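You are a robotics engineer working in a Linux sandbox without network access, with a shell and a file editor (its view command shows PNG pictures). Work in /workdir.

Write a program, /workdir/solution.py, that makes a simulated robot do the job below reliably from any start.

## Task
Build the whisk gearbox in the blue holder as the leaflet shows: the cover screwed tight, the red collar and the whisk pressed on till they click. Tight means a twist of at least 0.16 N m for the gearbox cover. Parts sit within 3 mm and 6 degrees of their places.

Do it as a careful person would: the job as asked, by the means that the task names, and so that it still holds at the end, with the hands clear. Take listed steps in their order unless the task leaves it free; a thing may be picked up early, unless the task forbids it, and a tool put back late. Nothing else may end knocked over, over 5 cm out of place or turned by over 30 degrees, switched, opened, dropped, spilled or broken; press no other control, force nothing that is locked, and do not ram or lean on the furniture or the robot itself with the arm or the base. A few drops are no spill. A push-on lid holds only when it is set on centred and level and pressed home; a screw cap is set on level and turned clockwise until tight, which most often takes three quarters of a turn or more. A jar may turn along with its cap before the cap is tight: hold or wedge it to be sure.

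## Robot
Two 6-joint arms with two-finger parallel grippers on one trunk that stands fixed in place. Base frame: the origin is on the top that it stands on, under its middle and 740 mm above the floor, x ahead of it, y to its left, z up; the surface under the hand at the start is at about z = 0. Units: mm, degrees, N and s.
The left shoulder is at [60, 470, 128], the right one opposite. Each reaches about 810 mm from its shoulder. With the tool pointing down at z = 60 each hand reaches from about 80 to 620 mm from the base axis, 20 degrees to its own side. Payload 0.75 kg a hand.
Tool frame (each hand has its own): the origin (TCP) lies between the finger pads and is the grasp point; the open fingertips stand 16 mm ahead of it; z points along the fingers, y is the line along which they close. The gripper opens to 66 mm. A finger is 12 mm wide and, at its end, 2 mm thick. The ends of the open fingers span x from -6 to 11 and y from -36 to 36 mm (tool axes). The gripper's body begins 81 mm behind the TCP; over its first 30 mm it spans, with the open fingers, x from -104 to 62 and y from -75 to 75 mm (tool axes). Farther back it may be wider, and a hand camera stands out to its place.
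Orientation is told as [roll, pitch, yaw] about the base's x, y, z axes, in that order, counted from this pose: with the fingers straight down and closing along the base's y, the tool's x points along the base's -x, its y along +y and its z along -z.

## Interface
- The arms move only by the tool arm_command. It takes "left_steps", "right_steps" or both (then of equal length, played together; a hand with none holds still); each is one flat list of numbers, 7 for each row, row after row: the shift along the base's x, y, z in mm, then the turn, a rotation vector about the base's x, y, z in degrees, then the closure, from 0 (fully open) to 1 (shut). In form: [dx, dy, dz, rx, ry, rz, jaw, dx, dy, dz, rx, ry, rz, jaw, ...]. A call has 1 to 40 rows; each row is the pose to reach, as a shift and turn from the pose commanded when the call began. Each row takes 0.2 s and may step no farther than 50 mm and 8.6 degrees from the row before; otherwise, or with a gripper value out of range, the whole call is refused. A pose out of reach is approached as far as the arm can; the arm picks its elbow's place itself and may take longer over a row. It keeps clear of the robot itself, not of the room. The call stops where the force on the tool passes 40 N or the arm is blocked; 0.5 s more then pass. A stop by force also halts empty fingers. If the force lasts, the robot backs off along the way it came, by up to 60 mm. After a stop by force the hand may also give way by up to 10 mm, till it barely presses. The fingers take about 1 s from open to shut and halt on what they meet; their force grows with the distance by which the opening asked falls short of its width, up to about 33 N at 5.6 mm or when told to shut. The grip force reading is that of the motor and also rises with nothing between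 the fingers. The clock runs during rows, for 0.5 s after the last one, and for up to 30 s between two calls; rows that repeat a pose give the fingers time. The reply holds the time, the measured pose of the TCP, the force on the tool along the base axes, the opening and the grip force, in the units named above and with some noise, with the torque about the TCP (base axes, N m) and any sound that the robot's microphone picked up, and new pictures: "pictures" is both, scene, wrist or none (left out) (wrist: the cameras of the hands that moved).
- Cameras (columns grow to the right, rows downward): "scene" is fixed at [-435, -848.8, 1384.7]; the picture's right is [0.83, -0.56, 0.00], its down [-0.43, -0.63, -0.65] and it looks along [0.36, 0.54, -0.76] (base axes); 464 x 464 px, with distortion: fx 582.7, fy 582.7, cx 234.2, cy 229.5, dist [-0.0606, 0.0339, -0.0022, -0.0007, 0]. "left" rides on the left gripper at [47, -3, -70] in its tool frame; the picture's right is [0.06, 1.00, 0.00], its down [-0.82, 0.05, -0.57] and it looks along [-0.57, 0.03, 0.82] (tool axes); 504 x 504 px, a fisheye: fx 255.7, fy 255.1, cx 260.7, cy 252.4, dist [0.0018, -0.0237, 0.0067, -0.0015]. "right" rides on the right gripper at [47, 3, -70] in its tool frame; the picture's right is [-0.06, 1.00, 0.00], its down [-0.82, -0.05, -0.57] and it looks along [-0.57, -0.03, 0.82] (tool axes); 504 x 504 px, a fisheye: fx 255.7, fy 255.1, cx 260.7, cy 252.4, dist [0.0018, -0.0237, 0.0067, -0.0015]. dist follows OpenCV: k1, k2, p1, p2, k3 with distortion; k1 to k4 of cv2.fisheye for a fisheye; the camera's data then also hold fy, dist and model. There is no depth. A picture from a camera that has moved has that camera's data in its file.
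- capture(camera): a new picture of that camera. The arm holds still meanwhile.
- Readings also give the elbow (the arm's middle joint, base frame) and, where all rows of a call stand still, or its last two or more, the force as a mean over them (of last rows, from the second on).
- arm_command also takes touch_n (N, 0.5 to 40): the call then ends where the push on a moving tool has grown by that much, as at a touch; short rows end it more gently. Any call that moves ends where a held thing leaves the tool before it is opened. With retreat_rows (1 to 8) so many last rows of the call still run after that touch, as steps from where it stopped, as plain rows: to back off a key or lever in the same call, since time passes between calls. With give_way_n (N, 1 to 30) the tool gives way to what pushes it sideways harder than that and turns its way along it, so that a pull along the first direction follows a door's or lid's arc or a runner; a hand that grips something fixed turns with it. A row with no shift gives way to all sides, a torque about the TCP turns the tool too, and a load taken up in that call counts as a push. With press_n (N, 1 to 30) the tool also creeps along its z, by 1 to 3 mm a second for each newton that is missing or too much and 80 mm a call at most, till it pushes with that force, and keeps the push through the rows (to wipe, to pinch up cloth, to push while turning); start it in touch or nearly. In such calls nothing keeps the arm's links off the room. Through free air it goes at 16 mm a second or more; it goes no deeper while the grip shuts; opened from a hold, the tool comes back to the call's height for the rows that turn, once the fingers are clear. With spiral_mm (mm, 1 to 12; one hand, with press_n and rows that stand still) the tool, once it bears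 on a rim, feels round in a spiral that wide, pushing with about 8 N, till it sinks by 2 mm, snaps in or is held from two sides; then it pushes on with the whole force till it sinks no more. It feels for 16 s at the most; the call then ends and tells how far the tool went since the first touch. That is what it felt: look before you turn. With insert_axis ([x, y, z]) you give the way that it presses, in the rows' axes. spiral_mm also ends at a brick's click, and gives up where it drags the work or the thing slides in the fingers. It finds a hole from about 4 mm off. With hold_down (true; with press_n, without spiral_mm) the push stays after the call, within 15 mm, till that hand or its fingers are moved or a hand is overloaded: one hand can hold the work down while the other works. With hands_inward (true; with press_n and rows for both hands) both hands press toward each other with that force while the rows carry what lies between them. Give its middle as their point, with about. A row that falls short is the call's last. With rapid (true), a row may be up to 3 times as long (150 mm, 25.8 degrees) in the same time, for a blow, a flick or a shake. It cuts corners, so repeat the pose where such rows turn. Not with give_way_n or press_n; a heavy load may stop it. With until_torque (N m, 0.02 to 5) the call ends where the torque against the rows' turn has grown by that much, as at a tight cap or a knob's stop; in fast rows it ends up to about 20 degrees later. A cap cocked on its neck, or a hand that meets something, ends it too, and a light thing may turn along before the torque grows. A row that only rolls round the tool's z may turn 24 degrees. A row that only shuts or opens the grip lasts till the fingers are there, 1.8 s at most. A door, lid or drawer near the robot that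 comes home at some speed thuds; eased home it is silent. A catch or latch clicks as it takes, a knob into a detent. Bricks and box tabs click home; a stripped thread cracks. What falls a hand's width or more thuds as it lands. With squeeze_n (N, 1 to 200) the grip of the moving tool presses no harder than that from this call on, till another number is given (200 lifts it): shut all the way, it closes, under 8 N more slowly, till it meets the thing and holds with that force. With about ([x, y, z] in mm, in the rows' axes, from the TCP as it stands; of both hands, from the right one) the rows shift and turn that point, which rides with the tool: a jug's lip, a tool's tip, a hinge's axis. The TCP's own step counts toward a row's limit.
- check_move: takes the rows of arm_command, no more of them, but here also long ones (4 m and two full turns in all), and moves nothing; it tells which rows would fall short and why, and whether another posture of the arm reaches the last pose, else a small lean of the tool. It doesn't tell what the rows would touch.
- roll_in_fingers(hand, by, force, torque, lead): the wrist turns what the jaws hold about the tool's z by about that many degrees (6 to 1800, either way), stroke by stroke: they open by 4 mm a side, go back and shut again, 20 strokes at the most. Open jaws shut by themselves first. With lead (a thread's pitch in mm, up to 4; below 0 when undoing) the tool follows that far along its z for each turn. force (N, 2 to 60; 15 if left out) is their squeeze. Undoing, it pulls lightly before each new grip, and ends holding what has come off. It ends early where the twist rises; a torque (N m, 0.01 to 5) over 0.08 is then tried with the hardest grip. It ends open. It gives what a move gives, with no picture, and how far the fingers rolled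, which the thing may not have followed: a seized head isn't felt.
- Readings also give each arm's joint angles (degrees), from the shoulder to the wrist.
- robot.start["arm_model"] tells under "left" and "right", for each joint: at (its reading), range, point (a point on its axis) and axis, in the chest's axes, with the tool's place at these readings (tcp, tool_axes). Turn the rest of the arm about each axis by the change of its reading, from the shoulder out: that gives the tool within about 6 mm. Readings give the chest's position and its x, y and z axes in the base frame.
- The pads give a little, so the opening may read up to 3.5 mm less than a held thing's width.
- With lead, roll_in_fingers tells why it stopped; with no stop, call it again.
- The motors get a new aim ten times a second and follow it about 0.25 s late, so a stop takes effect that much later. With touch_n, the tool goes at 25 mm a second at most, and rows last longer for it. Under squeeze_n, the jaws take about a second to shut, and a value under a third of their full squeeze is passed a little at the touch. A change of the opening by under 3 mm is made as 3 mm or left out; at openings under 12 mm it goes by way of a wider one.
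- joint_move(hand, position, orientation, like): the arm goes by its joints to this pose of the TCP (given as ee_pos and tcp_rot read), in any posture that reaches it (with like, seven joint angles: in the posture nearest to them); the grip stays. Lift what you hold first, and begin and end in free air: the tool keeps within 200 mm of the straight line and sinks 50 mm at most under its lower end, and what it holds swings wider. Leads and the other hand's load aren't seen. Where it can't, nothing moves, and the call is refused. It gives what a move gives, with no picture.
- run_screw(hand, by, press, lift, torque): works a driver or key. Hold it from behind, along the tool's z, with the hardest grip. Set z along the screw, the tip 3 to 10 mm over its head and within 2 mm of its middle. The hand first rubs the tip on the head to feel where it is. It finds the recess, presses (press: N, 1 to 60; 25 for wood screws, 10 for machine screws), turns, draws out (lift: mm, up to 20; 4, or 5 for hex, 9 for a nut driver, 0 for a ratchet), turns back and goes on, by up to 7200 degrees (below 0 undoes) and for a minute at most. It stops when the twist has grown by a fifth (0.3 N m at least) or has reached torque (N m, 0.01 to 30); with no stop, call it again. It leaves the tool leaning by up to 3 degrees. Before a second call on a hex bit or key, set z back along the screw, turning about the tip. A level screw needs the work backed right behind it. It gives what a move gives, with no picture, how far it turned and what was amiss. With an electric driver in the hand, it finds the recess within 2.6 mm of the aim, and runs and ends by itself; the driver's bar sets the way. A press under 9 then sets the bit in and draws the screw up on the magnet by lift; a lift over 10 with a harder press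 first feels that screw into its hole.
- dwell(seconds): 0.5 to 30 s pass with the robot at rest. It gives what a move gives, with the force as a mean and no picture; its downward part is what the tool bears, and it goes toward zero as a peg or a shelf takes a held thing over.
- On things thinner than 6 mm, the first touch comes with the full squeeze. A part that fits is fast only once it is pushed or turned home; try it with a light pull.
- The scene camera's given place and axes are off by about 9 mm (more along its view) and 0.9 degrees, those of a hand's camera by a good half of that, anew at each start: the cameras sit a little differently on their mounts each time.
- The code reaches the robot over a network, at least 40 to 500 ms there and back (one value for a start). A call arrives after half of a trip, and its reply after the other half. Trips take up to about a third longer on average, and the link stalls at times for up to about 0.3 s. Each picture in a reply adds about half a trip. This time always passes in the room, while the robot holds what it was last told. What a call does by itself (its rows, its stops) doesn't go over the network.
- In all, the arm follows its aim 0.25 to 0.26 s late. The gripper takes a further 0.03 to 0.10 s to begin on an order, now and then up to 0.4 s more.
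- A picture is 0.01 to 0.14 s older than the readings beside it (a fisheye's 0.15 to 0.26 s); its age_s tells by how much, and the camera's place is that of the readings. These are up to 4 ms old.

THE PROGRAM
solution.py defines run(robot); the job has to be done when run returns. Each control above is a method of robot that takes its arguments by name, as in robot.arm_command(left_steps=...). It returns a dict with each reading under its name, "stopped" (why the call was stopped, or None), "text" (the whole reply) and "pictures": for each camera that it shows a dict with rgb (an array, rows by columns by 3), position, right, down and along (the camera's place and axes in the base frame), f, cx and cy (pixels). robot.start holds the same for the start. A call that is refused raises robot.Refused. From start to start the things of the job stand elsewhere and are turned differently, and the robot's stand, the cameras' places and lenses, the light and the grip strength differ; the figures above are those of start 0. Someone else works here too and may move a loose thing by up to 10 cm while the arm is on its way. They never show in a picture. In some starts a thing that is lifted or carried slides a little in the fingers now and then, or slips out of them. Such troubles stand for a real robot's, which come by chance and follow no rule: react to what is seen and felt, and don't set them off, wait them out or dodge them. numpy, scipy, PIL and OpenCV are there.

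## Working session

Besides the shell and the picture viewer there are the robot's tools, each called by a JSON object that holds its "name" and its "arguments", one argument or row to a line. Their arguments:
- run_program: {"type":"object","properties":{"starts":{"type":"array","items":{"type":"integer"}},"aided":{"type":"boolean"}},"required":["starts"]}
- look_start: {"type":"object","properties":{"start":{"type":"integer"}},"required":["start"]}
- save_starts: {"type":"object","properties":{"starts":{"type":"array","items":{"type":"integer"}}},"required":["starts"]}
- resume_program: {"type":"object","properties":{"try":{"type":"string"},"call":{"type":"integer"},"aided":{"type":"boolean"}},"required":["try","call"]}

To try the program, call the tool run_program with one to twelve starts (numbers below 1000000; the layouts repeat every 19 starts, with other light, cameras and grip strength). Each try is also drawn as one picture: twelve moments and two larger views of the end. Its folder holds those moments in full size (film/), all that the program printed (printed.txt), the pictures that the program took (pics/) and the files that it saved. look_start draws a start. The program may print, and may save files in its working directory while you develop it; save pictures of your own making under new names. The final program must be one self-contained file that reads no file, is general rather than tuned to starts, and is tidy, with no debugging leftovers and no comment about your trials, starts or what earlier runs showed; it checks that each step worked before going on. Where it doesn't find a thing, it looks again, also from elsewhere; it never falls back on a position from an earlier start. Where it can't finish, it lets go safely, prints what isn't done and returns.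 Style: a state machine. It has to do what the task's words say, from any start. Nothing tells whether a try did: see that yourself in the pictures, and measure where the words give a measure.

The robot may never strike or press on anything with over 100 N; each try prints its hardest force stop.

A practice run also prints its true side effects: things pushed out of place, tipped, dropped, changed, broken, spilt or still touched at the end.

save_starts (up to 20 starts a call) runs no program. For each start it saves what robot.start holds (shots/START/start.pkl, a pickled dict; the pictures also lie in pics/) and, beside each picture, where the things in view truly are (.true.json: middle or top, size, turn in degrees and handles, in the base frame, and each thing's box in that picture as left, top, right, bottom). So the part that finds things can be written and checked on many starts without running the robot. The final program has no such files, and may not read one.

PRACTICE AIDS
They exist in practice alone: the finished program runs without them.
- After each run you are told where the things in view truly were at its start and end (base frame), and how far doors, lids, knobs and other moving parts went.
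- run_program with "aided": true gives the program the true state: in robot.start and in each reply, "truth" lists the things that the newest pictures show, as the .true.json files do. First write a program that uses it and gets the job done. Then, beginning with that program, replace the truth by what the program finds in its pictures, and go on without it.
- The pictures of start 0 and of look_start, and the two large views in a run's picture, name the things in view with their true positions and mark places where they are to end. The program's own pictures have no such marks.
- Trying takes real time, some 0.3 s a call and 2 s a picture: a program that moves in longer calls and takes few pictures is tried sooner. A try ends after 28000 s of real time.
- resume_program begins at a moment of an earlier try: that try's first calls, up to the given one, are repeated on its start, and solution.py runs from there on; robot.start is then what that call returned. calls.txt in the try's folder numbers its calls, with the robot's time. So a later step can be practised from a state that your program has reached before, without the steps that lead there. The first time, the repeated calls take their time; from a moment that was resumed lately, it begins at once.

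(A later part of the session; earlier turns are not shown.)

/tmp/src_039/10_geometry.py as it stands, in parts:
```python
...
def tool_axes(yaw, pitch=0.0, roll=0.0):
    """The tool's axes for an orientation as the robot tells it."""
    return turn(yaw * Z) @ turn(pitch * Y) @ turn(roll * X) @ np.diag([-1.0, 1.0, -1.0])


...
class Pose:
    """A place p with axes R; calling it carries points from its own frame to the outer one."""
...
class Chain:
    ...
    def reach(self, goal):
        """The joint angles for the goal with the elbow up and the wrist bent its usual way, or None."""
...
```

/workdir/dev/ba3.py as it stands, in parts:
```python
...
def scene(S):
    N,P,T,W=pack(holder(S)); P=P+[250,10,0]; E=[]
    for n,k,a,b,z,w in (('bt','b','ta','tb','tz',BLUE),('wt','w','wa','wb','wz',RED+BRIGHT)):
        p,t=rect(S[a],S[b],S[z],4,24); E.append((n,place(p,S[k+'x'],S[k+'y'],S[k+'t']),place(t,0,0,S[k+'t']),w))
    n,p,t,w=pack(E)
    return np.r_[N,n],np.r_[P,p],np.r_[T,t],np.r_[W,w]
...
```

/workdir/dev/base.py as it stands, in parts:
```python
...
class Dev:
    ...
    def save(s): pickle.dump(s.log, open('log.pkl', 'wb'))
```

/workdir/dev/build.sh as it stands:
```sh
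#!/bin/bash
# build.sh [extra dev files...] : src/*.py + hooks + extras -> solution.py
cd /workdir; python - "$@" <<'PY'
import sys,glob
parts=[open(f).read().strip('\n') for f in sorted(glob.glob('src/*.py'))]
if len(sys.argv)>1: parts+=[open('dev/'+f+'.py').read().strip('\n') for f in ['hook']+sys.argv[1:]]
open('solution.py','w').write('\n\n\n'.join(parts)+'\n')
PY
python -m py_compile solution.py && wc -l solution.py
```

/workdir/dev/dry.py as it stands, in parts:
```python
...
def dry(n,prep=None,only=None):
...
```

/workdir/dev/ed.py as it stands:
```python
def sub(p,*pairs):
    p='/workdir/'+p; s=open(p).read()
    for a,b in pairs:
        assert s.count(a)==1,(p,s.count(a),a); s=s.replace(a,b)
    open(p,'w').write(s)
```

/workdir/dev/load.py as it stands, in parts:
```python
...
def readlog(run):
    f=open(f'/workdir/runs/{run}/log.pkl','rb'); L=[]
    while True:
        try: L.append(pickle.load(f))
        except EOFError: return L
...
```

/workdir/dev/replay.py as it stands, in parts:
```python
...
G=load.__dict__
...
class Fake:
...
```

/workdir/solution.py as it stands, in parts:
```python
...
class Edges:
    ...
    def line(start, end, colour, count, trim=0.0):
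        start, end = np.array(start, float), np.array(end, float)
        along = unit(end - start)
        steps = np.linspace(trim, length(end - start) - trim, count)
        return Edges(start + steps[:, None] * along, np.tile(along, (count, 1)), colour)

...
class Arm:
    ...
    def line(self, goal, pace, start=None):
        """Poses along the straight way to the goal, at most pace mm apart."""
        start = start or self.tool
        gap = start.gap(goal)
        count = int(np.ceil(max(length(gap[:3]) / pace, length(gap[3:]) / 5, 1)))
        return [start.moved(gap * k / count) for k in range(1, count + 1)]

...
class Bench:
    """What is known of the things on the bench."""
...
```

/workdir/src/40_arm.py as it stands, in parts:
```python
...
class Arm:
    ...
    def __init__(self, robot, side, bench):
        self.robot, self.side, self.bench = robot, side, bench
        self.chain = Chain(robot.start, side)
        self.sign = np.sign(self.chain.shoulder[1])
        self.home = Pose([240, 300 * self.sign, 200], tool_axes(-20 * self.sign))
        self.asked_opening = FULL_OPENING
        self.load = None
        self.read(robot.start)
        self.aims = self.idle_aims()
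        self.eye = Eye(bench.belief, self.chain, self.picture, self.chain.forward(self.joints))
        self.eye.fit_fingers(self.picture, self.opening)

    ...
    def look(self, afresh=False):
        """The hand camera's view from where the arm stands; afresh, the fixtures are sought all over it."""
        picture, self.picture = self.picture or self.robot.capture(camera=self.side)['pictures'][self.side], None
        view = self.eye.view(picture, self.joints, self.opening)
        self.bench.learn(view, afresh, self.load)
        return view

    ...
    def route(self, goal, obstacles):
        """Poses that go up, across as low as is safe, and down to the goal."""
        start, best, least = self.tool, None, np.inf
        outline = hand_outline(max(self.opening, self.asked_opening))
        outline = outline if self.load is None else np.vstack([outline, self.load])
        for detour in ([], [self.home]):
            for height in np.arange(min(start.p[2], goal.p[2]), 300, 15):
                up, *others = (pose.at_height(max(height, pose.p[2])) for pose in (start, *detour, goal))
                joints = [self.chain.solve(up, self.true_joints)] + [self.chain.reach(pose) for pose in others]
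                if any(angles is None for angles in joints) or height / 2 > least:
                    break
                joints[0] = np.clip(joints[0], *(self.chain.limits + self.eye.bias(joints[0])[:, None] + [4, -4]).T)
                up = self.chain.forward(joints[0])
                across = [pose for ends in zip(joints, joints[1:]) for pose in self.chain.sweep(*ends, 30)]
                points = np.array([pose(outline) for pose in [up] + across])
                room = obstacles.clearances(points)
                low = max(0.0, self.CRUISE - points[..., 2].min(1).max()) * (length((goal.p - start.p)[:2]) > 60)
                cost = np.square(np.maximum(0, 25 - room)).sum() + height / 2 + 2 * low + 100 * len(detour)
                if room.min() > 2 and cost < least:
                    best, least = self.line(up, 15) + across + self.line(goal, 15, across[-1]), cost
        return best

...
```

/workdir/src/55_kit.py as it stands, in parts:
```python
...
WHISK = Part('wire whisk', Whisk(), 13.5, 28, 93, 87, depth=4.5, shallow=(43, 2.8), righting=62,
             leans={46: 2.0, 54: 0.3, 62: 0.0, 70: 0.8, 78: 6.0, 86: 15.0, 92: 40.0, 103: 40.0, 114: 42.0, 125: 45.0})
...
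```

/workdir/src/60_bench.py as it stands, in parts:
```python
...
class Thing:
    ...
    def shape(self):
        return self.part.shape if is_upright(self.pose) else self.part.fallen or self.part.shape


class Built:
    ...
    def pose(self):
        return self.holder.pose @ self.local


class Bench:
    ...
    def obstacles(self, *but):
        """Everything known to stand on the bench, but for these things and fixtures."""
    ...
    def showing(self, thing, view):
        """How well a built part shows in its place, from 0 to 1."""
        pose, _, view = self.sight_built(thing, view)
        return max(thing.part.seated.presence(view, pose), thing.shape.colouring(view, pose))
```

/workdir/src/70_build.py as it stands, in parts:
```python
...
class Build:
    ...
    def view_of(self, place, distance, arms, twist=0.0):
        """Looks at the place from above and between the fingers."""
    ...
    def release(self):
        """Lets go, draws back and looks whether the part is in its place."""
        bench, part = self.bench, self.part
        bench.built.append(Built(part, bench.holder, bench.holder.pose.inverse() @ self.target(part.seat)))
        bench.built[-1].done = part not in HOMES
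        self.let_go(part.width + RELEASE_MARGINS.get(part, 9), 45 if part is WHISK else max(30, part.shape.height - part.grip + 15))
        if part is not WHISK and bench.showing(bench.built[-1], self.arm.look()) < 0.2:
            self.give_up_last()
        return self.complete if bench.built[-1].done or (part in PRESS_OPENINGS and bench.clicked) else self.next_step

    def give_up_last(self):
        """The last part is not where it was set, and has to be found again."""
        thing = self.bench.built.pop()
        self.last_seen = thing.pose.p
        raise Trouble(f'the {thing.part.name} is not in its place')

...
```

```bash
cd /workdir/runs/042_start179; ls pics | grep png | wc -l; python - <<'E'
import glob,json,numpy as np
fs=sorted(glob.glob('pics/*.json'))
fs=[f for f in fs if 'true' not in f]
d=json.load(open(fs[5])); print(list(d))
for f in fs[88:150]:
    d=json.load(open(f)); print(f[5:],np.round(d['position']),np.round(d['along'],2))
E
cat /workdir/src/50_parts.py | sed -n 1,175p
```

```text
156
['position', 'right', 'down', 'along', 'f', 'cx', 'cy', 'fy', 'dist', 'model', 'age_s']
231_right.json [234. 112.  75.] [ 0.01  0.92 -0.4 ]
234_right.json [247.  87.  67.] [ 0.02  0.96 -0.28]
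239_right.json [243.  66.  76.] [ 0.02  0.96 -0.28]
241_right.json [244.  71.  62.] [ 0.02  0.96 -0.29]
242_right.json [244.  85.  51.] [ 0.02  0.96 -0.29]
245_right.json [245.  93.  46.] [ 0.02  0.96 -0.28]
247_right.json [ 177. -161.  126.] [ 0.68  0.67 -0.28]
248_right.json [ 178. -162.  117.] [ 0.69  0.67 -0.28]
254_right.json [ 180. -162.   97.] [ 0.69  0.66 -0.29]
255_right.json [ 180. -164.   95.] [ 0.69  0.66 -0.29]
258_right.json [ 168. -176.  121.] [ 0.7   0.66 -0.28]
261_right.json [ 162. -145.  234.] [ 0.5   0.28 -0.82]
265_left.json [212. 235. 244.] [ 0.54 -0.25 -0.8 ]
270_right.json [ 241. -306.  234.] [ 0.5  -0.29 -0.82]
272_right.json [ 170. -256.  236.] [ 0.29  0.51 -0.81]
274_right.json [248. -91. 132.] [ 0.41  0.4  -0.82]
277_right.json [ 321. -139.  233.] [-0.29  0.51 -0.81]
281_right.json [ 180. -144.  234.] [ 0.3   0.49 -0.82]
283_right.json [379. -56.  86.] [-0.93 -0.23 -0.28]
286_right.json [ 197. -125.  235.] [ 0.5   0.28 -0.82]
289_right.json [ 194. -130.  234.] [ 0.5   0.28 -0.82]
294_left.json [194. 190. 238.] [ 0.6   0.05 -0.8 ]
298_right.json [ 227. -353.  236.] [ 0.58 -0.   -0.81]
300_right.json [ 289. -129.  199.] [-0.38  0.67 -0.63]
303_right.json [ 309. -115.  235.] [-0.5   0.3  -0.81]
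309_left.json [158.  66. 159.] [-0.91  0.   -0.42]
311_left.json [283. 269. 236.] [ 0.01 -0.56 -0.83]
316_right.json [ 275. -274.  236.] [ 0.27 -0.5  -0.82]
320_left.json [140. 168. 159.] [-0.45 -0.78 -0.44]
322_left.json [117. 307. 202.] [-0.37 -0.66 -0.66]
326_right.json [ 190. -182.  203.] [-0.78  0.02 -0.63]
329_right.json [263. -80. 232.] [-0.29  0.5  -0.82]
333_left.json [134. 186. 231.] [ 0.58  0.04 -0.81]
335_left.json [164. 288. 203.] [-0.67  0.39 -0.63]
340_right.json [ 138. -221.  236.] [ 0.5   0.28 -0.82]
344_left.json [142. 322. 231.] [ 0.49  0.32 -0.81]
346_left.json [249. 198.  97.] [ 0.83 -0.2  -0.52]
347_left.json [257. 202.  79.] [ 0.83 -0.2  -0.52]
349_left.json [264. 201.  68.] [ 0.84 -0.2  -0.51]
354_left.json [252. 204.  94.] [ 0.84 -0.19 -0.51]
356_left.json [294. 256. 232.] [ 0.3  -0.47 -0.83]
359_left.json [206. 229. 233.] [ 0.51 -0.25 -0.82]
363_right.json [ 362. -434.  234.] [-0.28  0.52 -0.81]
367_left.json [354. 108. 228.] [ 0.27  0.54 -0.8 ]
369_left.json [181. 260. 234.] [ 0.3  -0.47 -0.83]
374_right.json [ 398. -146.  200.] [ 0.01  0.77 -0.64]
378_left.json [273. 440. 204.] [ 0.67 -0.36 -0.65]
380_left.json [344.  73. 199.] [-0.66 -0.37 -0.65]
383_left.json [206. 228. 235.] [ 0.51 -0.25 -0.82]
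388_right.json [ 240. -399.  236.] [ 0.51  0.29 -0.81]
390_right.json [ 204. -101.  155.] [-0.78  0.47 -0.41]
392_right.json [ 234. -180.  157.] [-0.91  0.03 -0.41]
396_left.json [118. 306. 202.] [-0.37 -0.66 -0.66]
398_left.json [227.  87. 230.] [ 0.02 -0.55 -0.84]
403_right.json [ 276. -149.  134.] [-0.01 -0.2  -0.98]
406_right.json [ 197. -271.  202.] [ 0.39  0.66 -0.64]
410_left.json [276. 269. 234.] [ 0.01 -0.56 -0.83]
414_right.json [ 316. -502.  203.] [ 0.02  0.78 -0.63]
416_right.json [ 216. -269.  235.] [ 0.01  0.59 -0.81]
418_right.json [ 351. -254.  234.] [ 0.29  0.5  -0.81]
421_right.json [269. -48. 141.] [ 0.1   0.17 -0.98]
424_right.json [194. -10. 236.] [ 0.49 -0.3  -0.82]
# ---------------------------------------------------------------- parts

def silhouette(eye, centre, radius, low, high, colour, count=12):
    """The two sides of an upright cylinder, as seen from the eye."""
    spread = np.arccos(min(1.0, radius / length((eye - centre)[:2]))) / RAD
    feet = {side: centre + radius * towards(heading(eye - centre) + side * spread) for side in (1, -1)}
    return Edges.join(*(Edges.line(*(foot + np.outer([low, high][::side], Z)), colour, count, 1) for side, foot in feet.items()))


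def pin_outlines(eye, pins):
    """The outlines of the deck's pins, as seen from the eye."""
    outlines = []
    for pin in pins:
        foot, cap = Edges.circle(1.9, 16, ANY, 12, pin), Edges.circle(1.7, 25, ANY, 12, pin)
        outlines += [foot[foot.wall_seen(eye) > 0], cap[cap.wall_seen(eye) < 0.1]]
        outlines += [silhouette(eye, pin, 1.9, 15.5, 25, ANY, 6)] if length((eye - pin)[:2]) > 15 else []
    return Edges.join(*outlines)


def by_pins(view, pose, span):
    """The deck's pose, turned by up to span degrees so that its x points to a pin."""
    eye, angles = pose.inverse()(view.pose.p), np.arange(-span, span, 1.0)
    scores = [view.contrast(pin_outlines(eye, Holder.PINS @ turn(angle * Z).T).placed(pose), np.zeros((1, 3)))[0] for angle in angles]
    return spun(pose, angles[np.convolve(scores, np.hanning(9), 'same').argmax()])


class Shape:
    """A round part that stands with its foot at z = 0.

    drums: radius and top of its stacked cylinders; face: inner and outer radius, height and shade of its main face;
    rings: circles that show all round; rims: circles that show only where the wall below them is hidden;
    feet: the same, where the wall above them shows; rough: circles too ragged to measure by;
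    walls: radius, bottom, top and colour of sides that show against the bench; pins: where pins stand on it;
    gauge: how much its size in one view is to be trusted for its distance, from 0 to 1.
    """

    def __init__(self, drums, face, rings=(), rims=(), feet=(), rough=(), walls=(), pins=(), blur=0.6, gauge=0.0):
        self.drums, self.face, self.walls, self.pins, self.blur, self.gauge = drums, face, walls, pins, blur, gauge
        self.rings, self.rims, self.feet, self.rough = ([Edges.circle(*circle) for circle in group]
                                                        for group in (rings, rims, feet, rough))
        self.radius, self.height = max(radius for radius, _ in drums), drums[-1][1]

    def groups(self, pose, eye, rough):
        """The edges that show from the eye, feature by feature."""
        eye = pose.inverse()(eye)
        groups = self.rings + [rim[rim.wall_seen(eye) < 0.03] for rim in self.rims]
        groups += [foot[foot.wall_seen(eye) > 0.03] for foot in self.feet] + (self.rough if rough else [])
        groups += [pin_outlines(eye, self.pins)] if len(self.pins) else []
        for radius, low, high, colour in self.walls:
            groups += [silhouette(eye, np.zeros(3), radius, low, high, colour)] * bool(length(eye[:2]) > 2 * radius)
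        for radius, top in self.drums:
            groups = [edges[(length(edges.points[:, :2]) < radius + 0.5)
                            | ~behind_cylinder(edges.points, eye, np.zeros(3), radius + 1, top)] for edges in groups]
        return [edges.placed(pose) for edges in groups if len(edges)]

    def hull(self, pose):
        feet = [0.0] + [top for _, top in self.drums]
        return pose(np.vstack([Edges.circle(radius + 1, z, ANY, 16).points
                               for (radius, top), foot in zip(self.drums, feet) for z in (foot, top)]))

    def obstacles(self, pose):
        return [Obstacle(pose, pose.p[2] + top, radius=radius) for radius, top in self.drums]

    def resting(self, place, direction, heights):
        """The pose in which it rests at the place; heights gives what lies below."""
        return Pose(place, turn(direction * Z)).at_height(heights(place))

    def likeness(self, rgb):
        """How like the main face these colours are, from 0 to 1."""
        red, green, blue = np.moveaxis(np.log(rgb + 8), -1, 0)
        shade = np.array(self.face[3])
        spread = 0.13 + 0.3 * length(shade[:2])
        return np.exp(-0.5 * (((red - green - shade[0]) ** 2 + (blue - green - shade[1]) ** 2) / spread ** 2
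                              + ((green - shade[2]) / 0.45) ** 2))

    def candidates(self, views, heights, obstacles):
        """Poses in which the part may stand, going by its main face alone."""
        inner, outer, height, _ = self.face
        above = Map(views, height + 3, 1.5 if outer < 20 else 2.5)
        radius = length(above.offsets(outer))
        score = above.mean(self.likeness(above.rgb), (radius >= inner) & (radius <= outer - 0.6))
        score *= above.along(Edges.circle(outer, 0, ANY))
        poses = [self.resting(place, 0, heights) for place in above.peaks(score, 36, outer)]
        return [pose for pose in poses if obstacles.clearances(self.hull(pose + 4 * Z)).min() > -4.5][:12 if outer < 10 else 8]

    def colouring(self, view, pose):
        """How well the main face's colour shows at this pose, from 0 to 1."""
        inner, outer, height, _ = self.face
        pixels = view.project(pose(Edges.circle((inner + outer) / 2, height, ANY, 24).points))
        return np.sort(self.likeness(view.colours(pixels[None])[0]) * view.is_clear(pixels))[8:].mean()

    def presence(self, view, pose):
        """How well the part's edges and colour show at this pose, from 0 to 1."""
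        shares = [view.contrast(edges, np.zeros((1, 3)))[0] for edges in self.groups(pose, view.pose.p, True)]
        return float(np.sqrt(self.colouring(view, pose)) * np.prod(np.maximum(shares, 0.02)) ** (1 / len(shares)))

    def boldest(self, view, pose):
        """How well the best of its long edges shows at this pose, from 0 to 1."""
        groups = [edges for edges in self.groups(pose, view.pose.p, True) if len(edges) > 15]
        return max((view.contrast(edges, np.zeros((1, 3)))[0] for edges in groups), default=0.0)

    def refit(self, view, pose, heights, span):
        """The pose within about span of this one in which the part rests in the view."""
        return self.locate(view, pose, (span, span, 0.1))[0]

    def sized(self, view, pose):
        """The pose at the distance that the part's size tells, and the share of its edges that fit there."""
        for _ in range(3):
            pose, fit = self.locate(view, pose, (1, 1, 3), pose)
        return pose, fit

    def gauged(self, view, pose):
        """The pose moved towards the distance that the part's size tells; a large difference is trusted more."""
        shift = self.sized(view, pose)[0].p - pose.p if self.gauge else np.zeros(3)
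        distance = min(length(shift), 12)
        return pose + unit(shift) * (self.gauge * distance + 0.5 * max(0, distance - 3))

    def locate(self, view, pose, spans, frame=None, trust=1e-3):
        """Finds the part near the pose; gives its pose and the share of its edges that fit.

        spans: how far it may be shifted along the frame's axes and, if there are six, turned about them.
        It is searched for along the first two, and then measured along all; trust is what a shift by a whole span costs.
        """
        frame = frame or Pose(pose.p)
        grids = np.meshgrid(*(0.5 * np.arange(-int(2 * span), int(2 * span) + 1) for span in spans[:2]))
        offsets = np.stack([grid.ravel() for grid in grids], 1) @ frame.R.T[:2]
        scores = sum(view.contrast(edges, offsets) for edges in self.groups(pose, view.pose.p, True))
        offset = offsets[(scores - trust * (length(offsets) / spans[0]) ** 2).argmax()]
        pose, frame, view = pose + offset, frame + offset, view.blurred(self.blur)
        local, stiffness, change = frame.inverse() @ pose, np.diag(np.minimum(spans, 3.0) ** -2), np.zeros(6)
        for reach in (4, 3, 2, 2):
            edges = view.visible(Edges.join(*self.groups(pose, view.pose.p, False)))
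            if len(edges) < 10:
                return pose, 0.0
            distance, slope, found = view.match(edges, reach, 4)
            slope = np.c_[slope @ frame.R, np.cross(edges.points - frame.p, slope) @ frame.R * RAD][:, :len(spans)]
            weight = edge_weights(distance, found, reach)
            change[:len(spans)] += np.linalg.solve(stiffness + slope.T @ (slope * weight[:, None]),
                                                   slope.T @ (weight * distance) - stiffness @ change[:len(spans)])
            pose = frame @ Pose(change[:3], turn(change[3:])) @ local
        return pose, float((found & (np.abs(distance) < 0.8)).mean())


class Rod(Shape):
    """A slim round part that may lie on its side; its z runs from its tip.

    PROFILE: places along it and its radii there; BALANCE: the place where its weight acts;
    SIDES: radius, start, end, colour and number of points of the stretches whose sides show;
    STEPS: radius, place, colour and number of points of their ends; SLACK: how far a rough fit may be off along it.
    """

    PROFILE = BALANCE = SIDES = STEPS = SLACK = None

    def radii(self, along):
        return np.interp(along, *self.PROFILE)

    def hull(self, pose):
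        return pose(np.vstack([Edges.circle(radius + 1, z, ANY, 8).points for z, radius in self.PROFILE.T]))

    def obstacles(self, pose):
        along = np.arange(0, self.height - 3, 6.0)
        return [Obstacle(Pose(point), point[2] + radius, radius=radius + 1)
                for point, radius in zip(pose(np.outer(along, Z)), self.radii(along + 3))]

    def resting(self, place, direction, heights):
        """The pose in which it lies with its balance point over the place."""
        along = np.arange(0.5, self.height, 1.0)
        under = heights(place * (1 - Z) + np.outer(along - self.BALANCE, towards(direction))) + np.minimum(self.radii(along), 20.7)
        rises = np.arange(-14, 14.1, 0.25)
        balance = (under - np.outer(np.sin(rises * RAD), along - self.BALANCE)).max(1)
        axes = turn(direction * Z) @ turn((90 - rises[balance.argmin()]) * Y)
        return Pose([place[0], place[1], balance.min()], axes) + -self.BALANCE * axes[:, 2]

    def groups(self, pose, eye, rough):
        eye = pose.inverse()(eye)
```

```bash
cd /workdir/runs/042_start179; python - <<'E'
import glob,json,numpy as np
from PIL import Image, ImageDraw
fs=sorted(f for f in glob.glob('pics/*.json') if 'true' not in f)
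for f in fs[74:89]:
    d=json.load(open(f)); print(f[5:],np.round(d['position']),np.round(d['along'],2))
names=[f[5:-5] for f in fs[82:88]]+['231_right','254_right','255_right','258_right','261_right','274_right']
W=Image.new('RGB',(4*378,3*378))
for i,n in enumerate(names):
    im=Image.open(f'pics/{n}.png').convert('RGB').resize((378,378)); ImageDraw.Draw(im).text((5,5),n,fill='yellow'); W.paste(im,(i%4*378,i//4*378))
W.save('/tmp/m179.png')
E
```

```text
196_right.json [274. -88. 177.] [ 0.18 -0.   -0.98]
200_left.json [239. 237. 110.] [ 0.38 -0.61 -0.69]
204_left.json [229. 292. 111.] [ 0.53 -0.49 -0.69]
205_left.json [232. 288.  94.] [ 0.53 -0.5  -0.69]
207_left.json [236. 286.  82.] [ 0.52 -0.5  -0.69]
209_left.json [213. -26. 154.] [ 0.38 -0.6  -0.7 ]
210_left.json [215. -27. 147.] [ 0.38 -0.61 -0.69]
214_left.json [215. -26. 131.] [ 0.39 -0.61 -0.69]
215_left.json [215. -26. 130.] [ 0.38 -0.61 -0.69]
218_left.json [211. -20. 160.] [ 0.38 -0.61 -0.69]
220_left.json [208. 291. 234.] [ 0.51 -0.25 -0.82]
222_right.json [228. 106.  68.] [ 0.01  0.96 -0.29]
224_right.json [231. 115.  53.] [ 0.01  0.96 -0.3 ]
229_right.json [232. 124.  48.] [ 0.02  0.96 -0.28]
231_right.json [234. 112.  75.] [ 0.01  0.92 -0.4 ]
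```

View /tmp/m179.png

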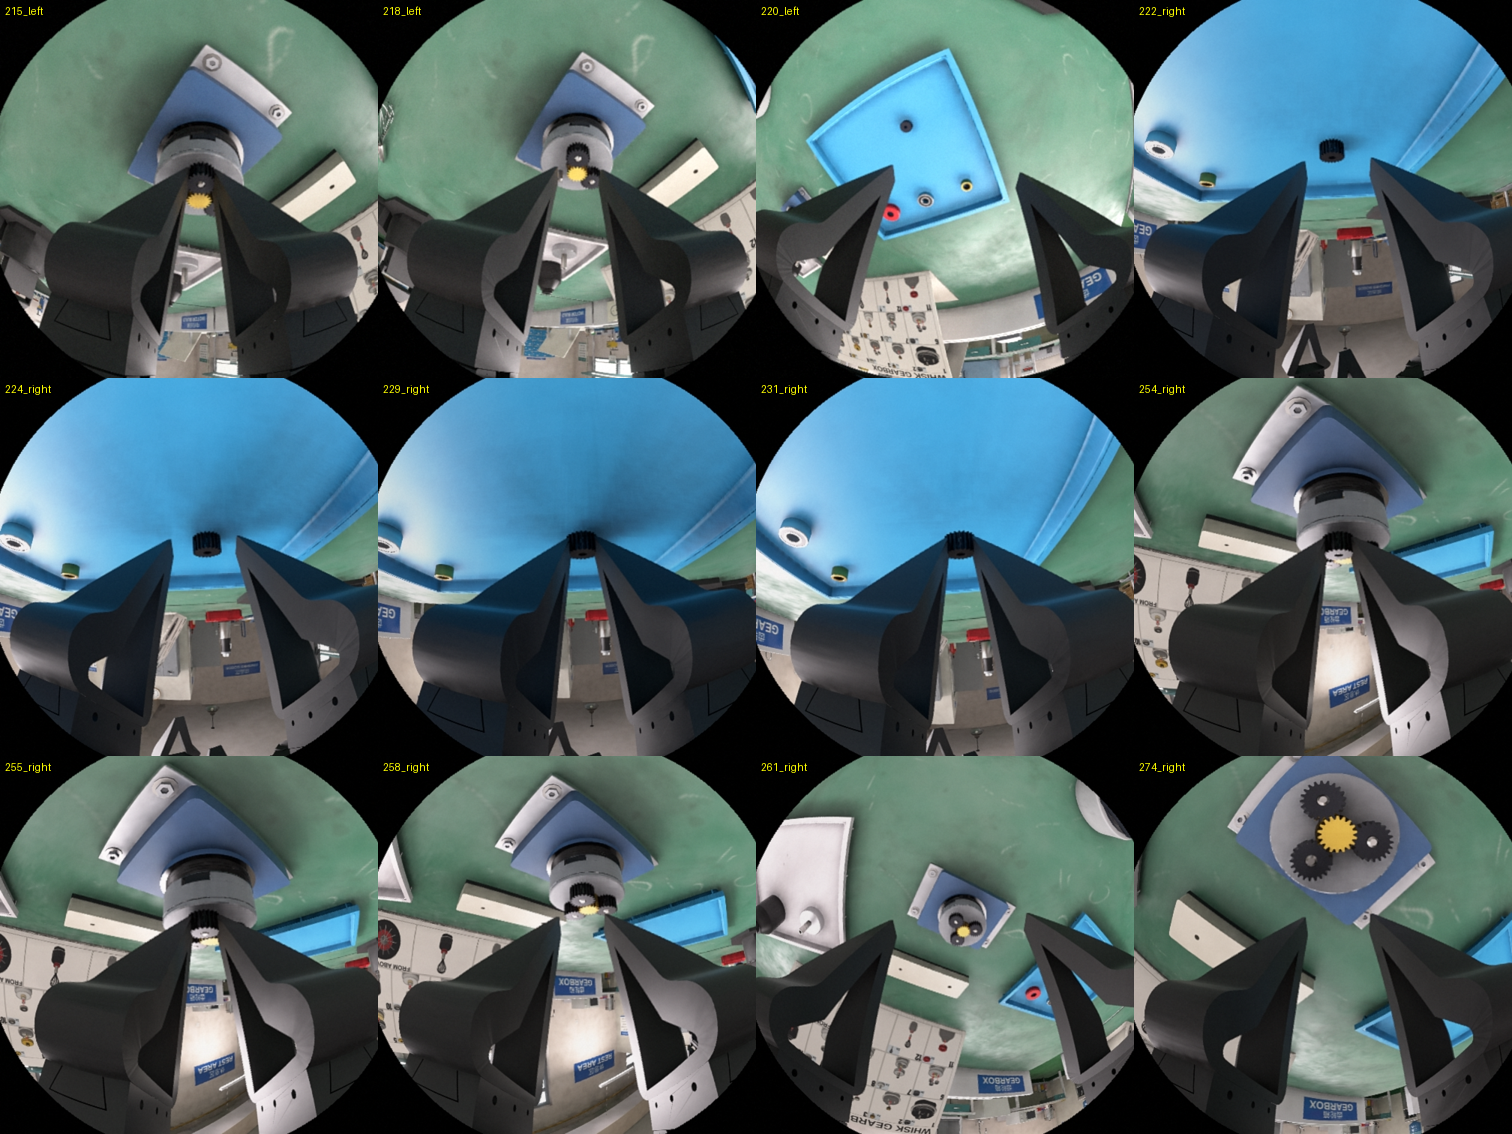

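```bash
cd /workdir; export OMP_NUM_THREADS=1 OPENBLAS_NUM_THREADS=1; python - <<'E'
import sys; sys.path.insert(0,'dev')
from ed import sub
sub('src/40_arm.py',
 ("        self.home = Pose([240, 300 * self.sign, 200], tool_axes(-20 * self.sign))\n",
  "        self.home = Pose([300, 440 * self.sign, 200], tool_axes(0))\n        self.waypoint = Pose([240, 300 * self.sign, 200], tool_axes(-20 * self.sign))\n"),
 ("for detour in ([], [self.home]):","for detour in ([], [self.waypoint]):"))
sub('src/70_build.py',
 ('''        if part is not WHISK and bench.showing(bench.built[-1], self.arm.look()) < 0.2:
''','''        if part is not WHISK and not self.in_place(bench.built[-1]):
'''),
 ('''    def give_up_last(self):
''','''    def in_place(self, thing):
        """Whether a built part shows in its place, from where the hand stands or else from above."""
        return (self.bench.showing(thing, self.arm.look()) > 0.2
                or self.bench.showing(thing, self.view_of(thing.pose(thing.shape.height * Z), 150, self.arms)) > 0.2)

    def give_up_last(self):
'''))
E
grep -n "\.home" src/*.py
cat > /tmp/t20.py <<'E'
import sys; sys.path.insert(0,'/workdir/dev')
from replay import *
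import time
# from every state of a run where a hand is free: is there a route to the new home, and how near do the two hands' outlines get?
for run in sys.argv[1:]:
    ns=sorted(int(f.split('_')[-1][:-4]) for f in glob.glob(f'/workdir/runs/{run}/state_*.pkl')); bad=0; cnt=0; longest=0
    L=readlog(run)
    for n in ns:
        R=Fake(L,n); name,b=G['load_state'](f'/workdir/runs/{run}/state_{n}.pkl',R)
        if name not in ('complete','approach','next_step'): continue
        b.bench.trays=b.bench.boxes[1:]; b.bench.fixtures=[b.bench.holder]+b.bench.boxes
        a=b.arm; a.waypoint=a.home; a.home=Pose([300,440*a.sign,200],tool_axes(0))
        r=a.route(a.home,b.bench.obstacles()); cnt+=1; bad+=r is None; longest=max(longest,len(r or []))
    print(run,cnt,'no route',bad,'longest',longest,[ (x.side,x.chain.reach(Pose([300,440*x.sign,200],tool_axes(0))),x.chain.reach(Pose([240,300*x.sign,200],tool_axes(-20*x.sign)))) for x in b.arms],flush=True)
E
(timeout 100 python /tmp/t20.py 041_start156 041_start160 041_start169 040_start141) & (timeout 100 python dev/dry.py 037_start103); wait
```

```text
src/40_arm.py:43:        self.home = Pose([300, 440 * self.sign, 200], tool_axes(0))
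src/70_build.py:80:        if not arm.travel(arm.home, self.bench.obstacles()):
src/70_build.py:95:                if other is not best.arm and length(other.tool.p - other.home.p) > 60:
041_start156 34 no route 0 longest 41 [('left', array([  7.2, -21.9, 117.4,   0. ,  84.5,   7.1]), array([ 43.4, -20.8, 116.5,   0. ,  84.3,  23.3])), ('right', array([  7.1, -22. , 117.5,   0. ,  84.5,   7.1]), array([ 43.4, -20.8, 116.6,   0. ,  84.3,  23.4]))]
041_start160 25 no route 0 longest 43 [('left', array([  7.1, -21.9, 117.4,   0. ,  84.5,   7. ]), array([ 43.4, -20.8, 116.5,   0. ,  84.3,  23.3])), ('right', array([  7.2, -21.9, 117.4,   0. ,  84.5,   7.1]), array([ 43.4, -20.8, 116.5,   0. ,  84.3,  23.4]))]
041_start169 22 no route 0 longest 40 [('left', array([  7.1, -21.9, 117.5,   0. ,  84.5,   7. ]), array([ 43.3, -20.8, 116.6,   0. ,  84.3,  23.3])), ('right', array([  7.2, -21.9, 117.4,   0. ,  84.5,   7.1]), array([ 43.4, -20.8, 116.5,   0. ,  84.3,  23.3]))]
040_start141 21 no route 0 longest 31 [('left', array([  7.2, -21.9, 117.4,   0. ,  84.5,   7.1]), array([ 43.4, -20.8, 116.5,   0. ,  84.3,  23.3])), ('right', array([  7.1, -22. , 117.5,   0. ,  84.5,   7.1]), array([ 43.4, -20.9, 116.6,   0. ,  84.3,  23.3]))]
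The gearbox is built.
037_start103  brpi:r38/38° whpl:r25/24° whpl:l21/12° whpl:l46/12° yebe:r14 pide:r12 blpl:r28/24° blpl:l24/12° blpl:l49/24° spge:r12 brbu:l27/24° spbe:l12/24° geco:r5 reach_cover:r7/0° noco:l13/24° reach_top:r2/0° wiwh:r99/32°/m6 carry:r5/92° reach_top:r0/0° | j4 [31, 34] 45s
```

```bash
cd /workdir; python - <<'E'
import json,glob,numpy as np,cv2
from PIL import Image
W=[]
for n in (0,4,8,17,18,1,12,14):
    f=glob.glob(f'shots/{n}/pics/*scene.png')[0]; d=json.load(open(f[:-4]+'.json')); im=np.array(Image.open(f).convert('RGB'))
    R=np.array([d['right'],d['down'],d['along']]); p=np.array(d['position'])
    def pr(q): c=R@(np.array(q,float)-p); return int(d['f']*c[0]/c[2]+d['cx']),int(d['f']*c[1]/c[2]+d['cy'])
    for s in (1,-1):
        q=[(235,365*s,0),(410,365*s,0),(410,520*s,0),(235,520*s,0)]
        for a,b in zip(q,q[1:]+q[:1]): cv2.line(im,pr(a),pr(b),(255,0,0),1)
    W.append(im[:464,:464])
Image.fromarray(np.vstack([np.hstack(W[:4]),np.hstack(W[4:])])).save('/tmp/home.png')
E
dev/build.sh; cp solution.py clean_043.py
```

```text
2110 solution.py
```

View /tmp/home.png

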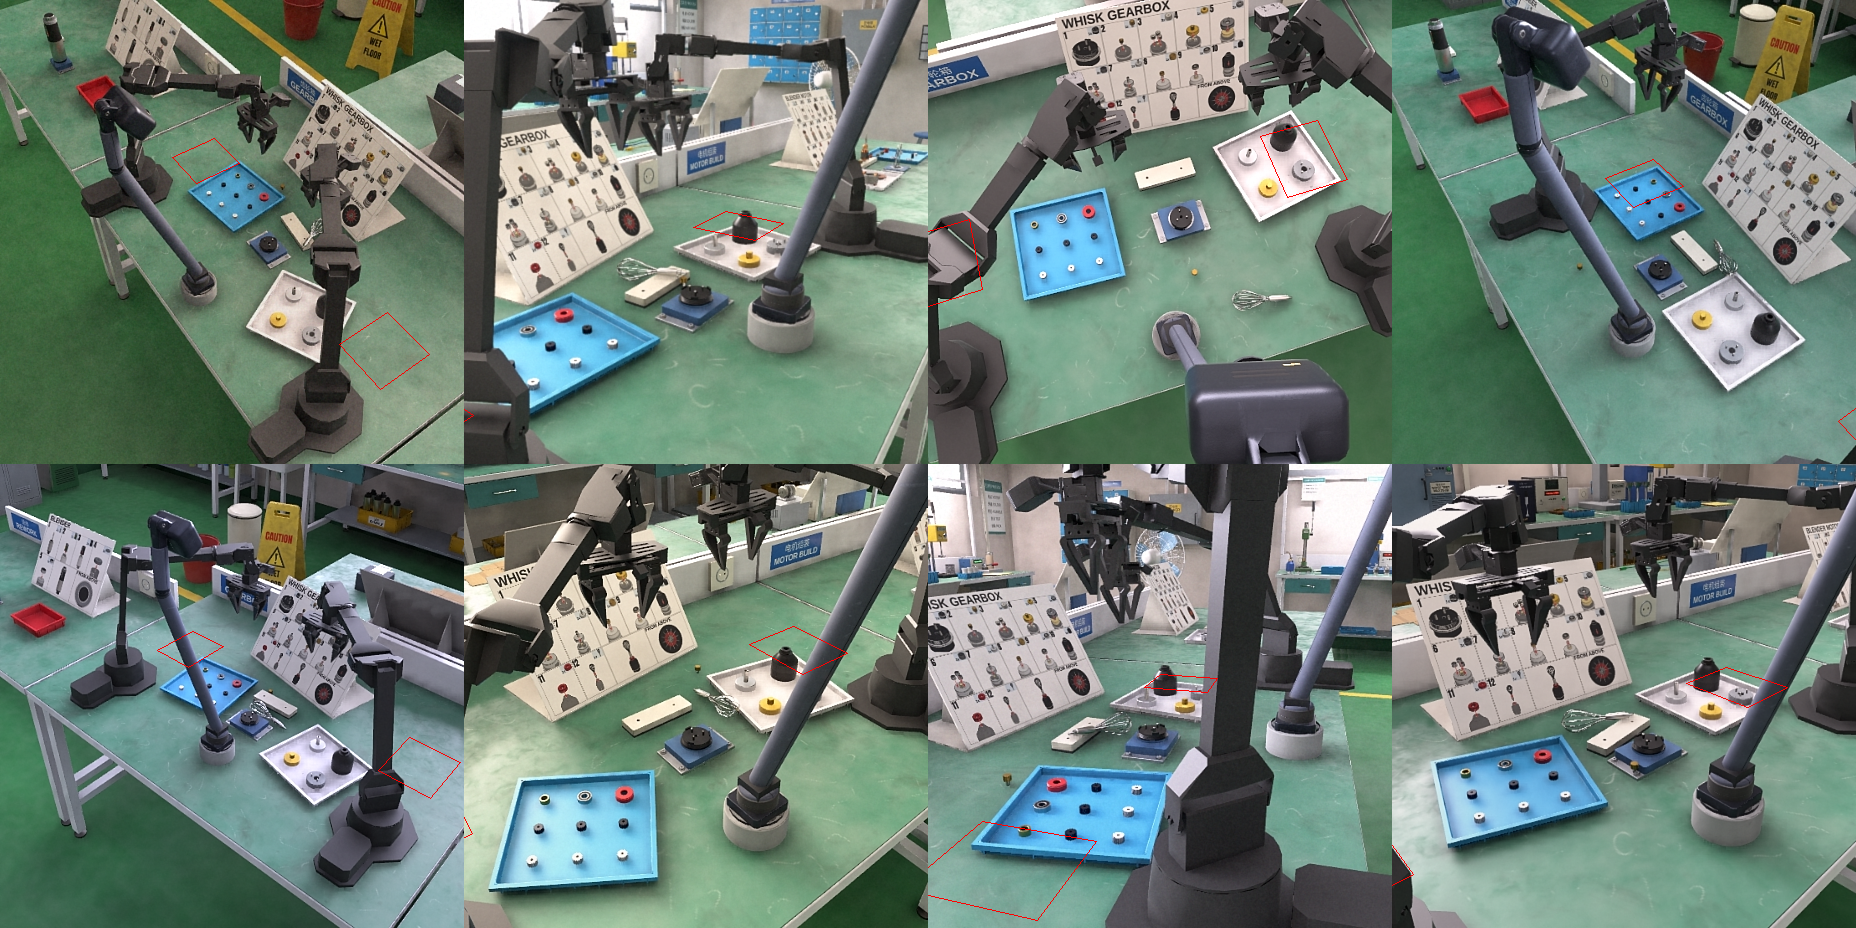

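```bash
cd /workdir; export OMP_NUM_THREADS=1 OPENBLAS_NUM_THREADS=1; cat > /tmp/t21.py <<'E'
import sys; sys.path.insert(0,'/workdir/dev')
import dry as D
from replay import *
import itertools
c=itertools.cycle([0,1]); Bench.showing=lambda *a: next(c)
D.dry(sys.argv[1])
E
(timeout 120 python /tmp/t21.py 037_start103) & (timeout 120 python /tmp/t21.py 040_start137); wait; diff clean_042.py solution.py
```

```text
The gearbox is built.
037_start103  brpi:r38/38° whpl:r25/24° whpl:l21/12° whpl:l46/12° yebe:r14 pide:r12 blpl:r28/24° blpl:l24/12° blpl:l49/24° spge:r12 brbu:l27/24° spbe:l12/24° geco:r5 reach_cover:r7/0° noco:l13/24° reach_top:r2/0° wiwh:r99/32°/m6 carry:r5/92° reach_top:r0/0° | j4 [31, 34] 52s
The gearbox is built.
040_start137  wiwh:r411/24° put_down:r14/11° brpi:r447/12°/m11 put_down:r3/12° brpi:r47/38° whpl:l20/12° whpl:l59/24° whpl:l47/24° yebe:r19/12° pide:r18/12° blpl:l23/12° blpl:l59/24° blpl:l48/24° spge:r18/12° brbu:l24/12° spbe:l10/12° geco:r10/12° reach_cover:l15/24° noco:l11/12° reach_top:l4/24° wiwh:r11/11° carry:r5/70° reach_top:r6/24° | j4 [31, 40] 56s
714c714,715
<         self.home = Pose([240, 300 * self.sign, 200], tool_axes(-20 * self.sign))
---
>         self.home = Pose([300, 440 * self.sign, 200], tool_axes(0))
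>         self.waypoint = Pose([240, 300 * self.sign, 200], tool_axes(-20 * self.sign))
860c861
<         for detour in ([], [self.home]):
---
>         for detour in ([], [self.waypoint]):
1970c1971
<         if part is not WHISK and bench.showing(bench.built[-1], self.arm.look()) < 0.2:
---
>         if part is not WHISK and not self.in_place(bench.built[-1]):
1972a1974,1978
> 
>     def in_place(self, thing):
>         """Whether a built part shows in its place, from where the hand stands or else from above."""
>         return (self.bench.showing(thing, self.arm.look()) > 0.2
>                 or self.bench.showing(thing, self.view_of(thing.pose(thing.shape.height * Z), 150, self.arms)) > 0.2)
```

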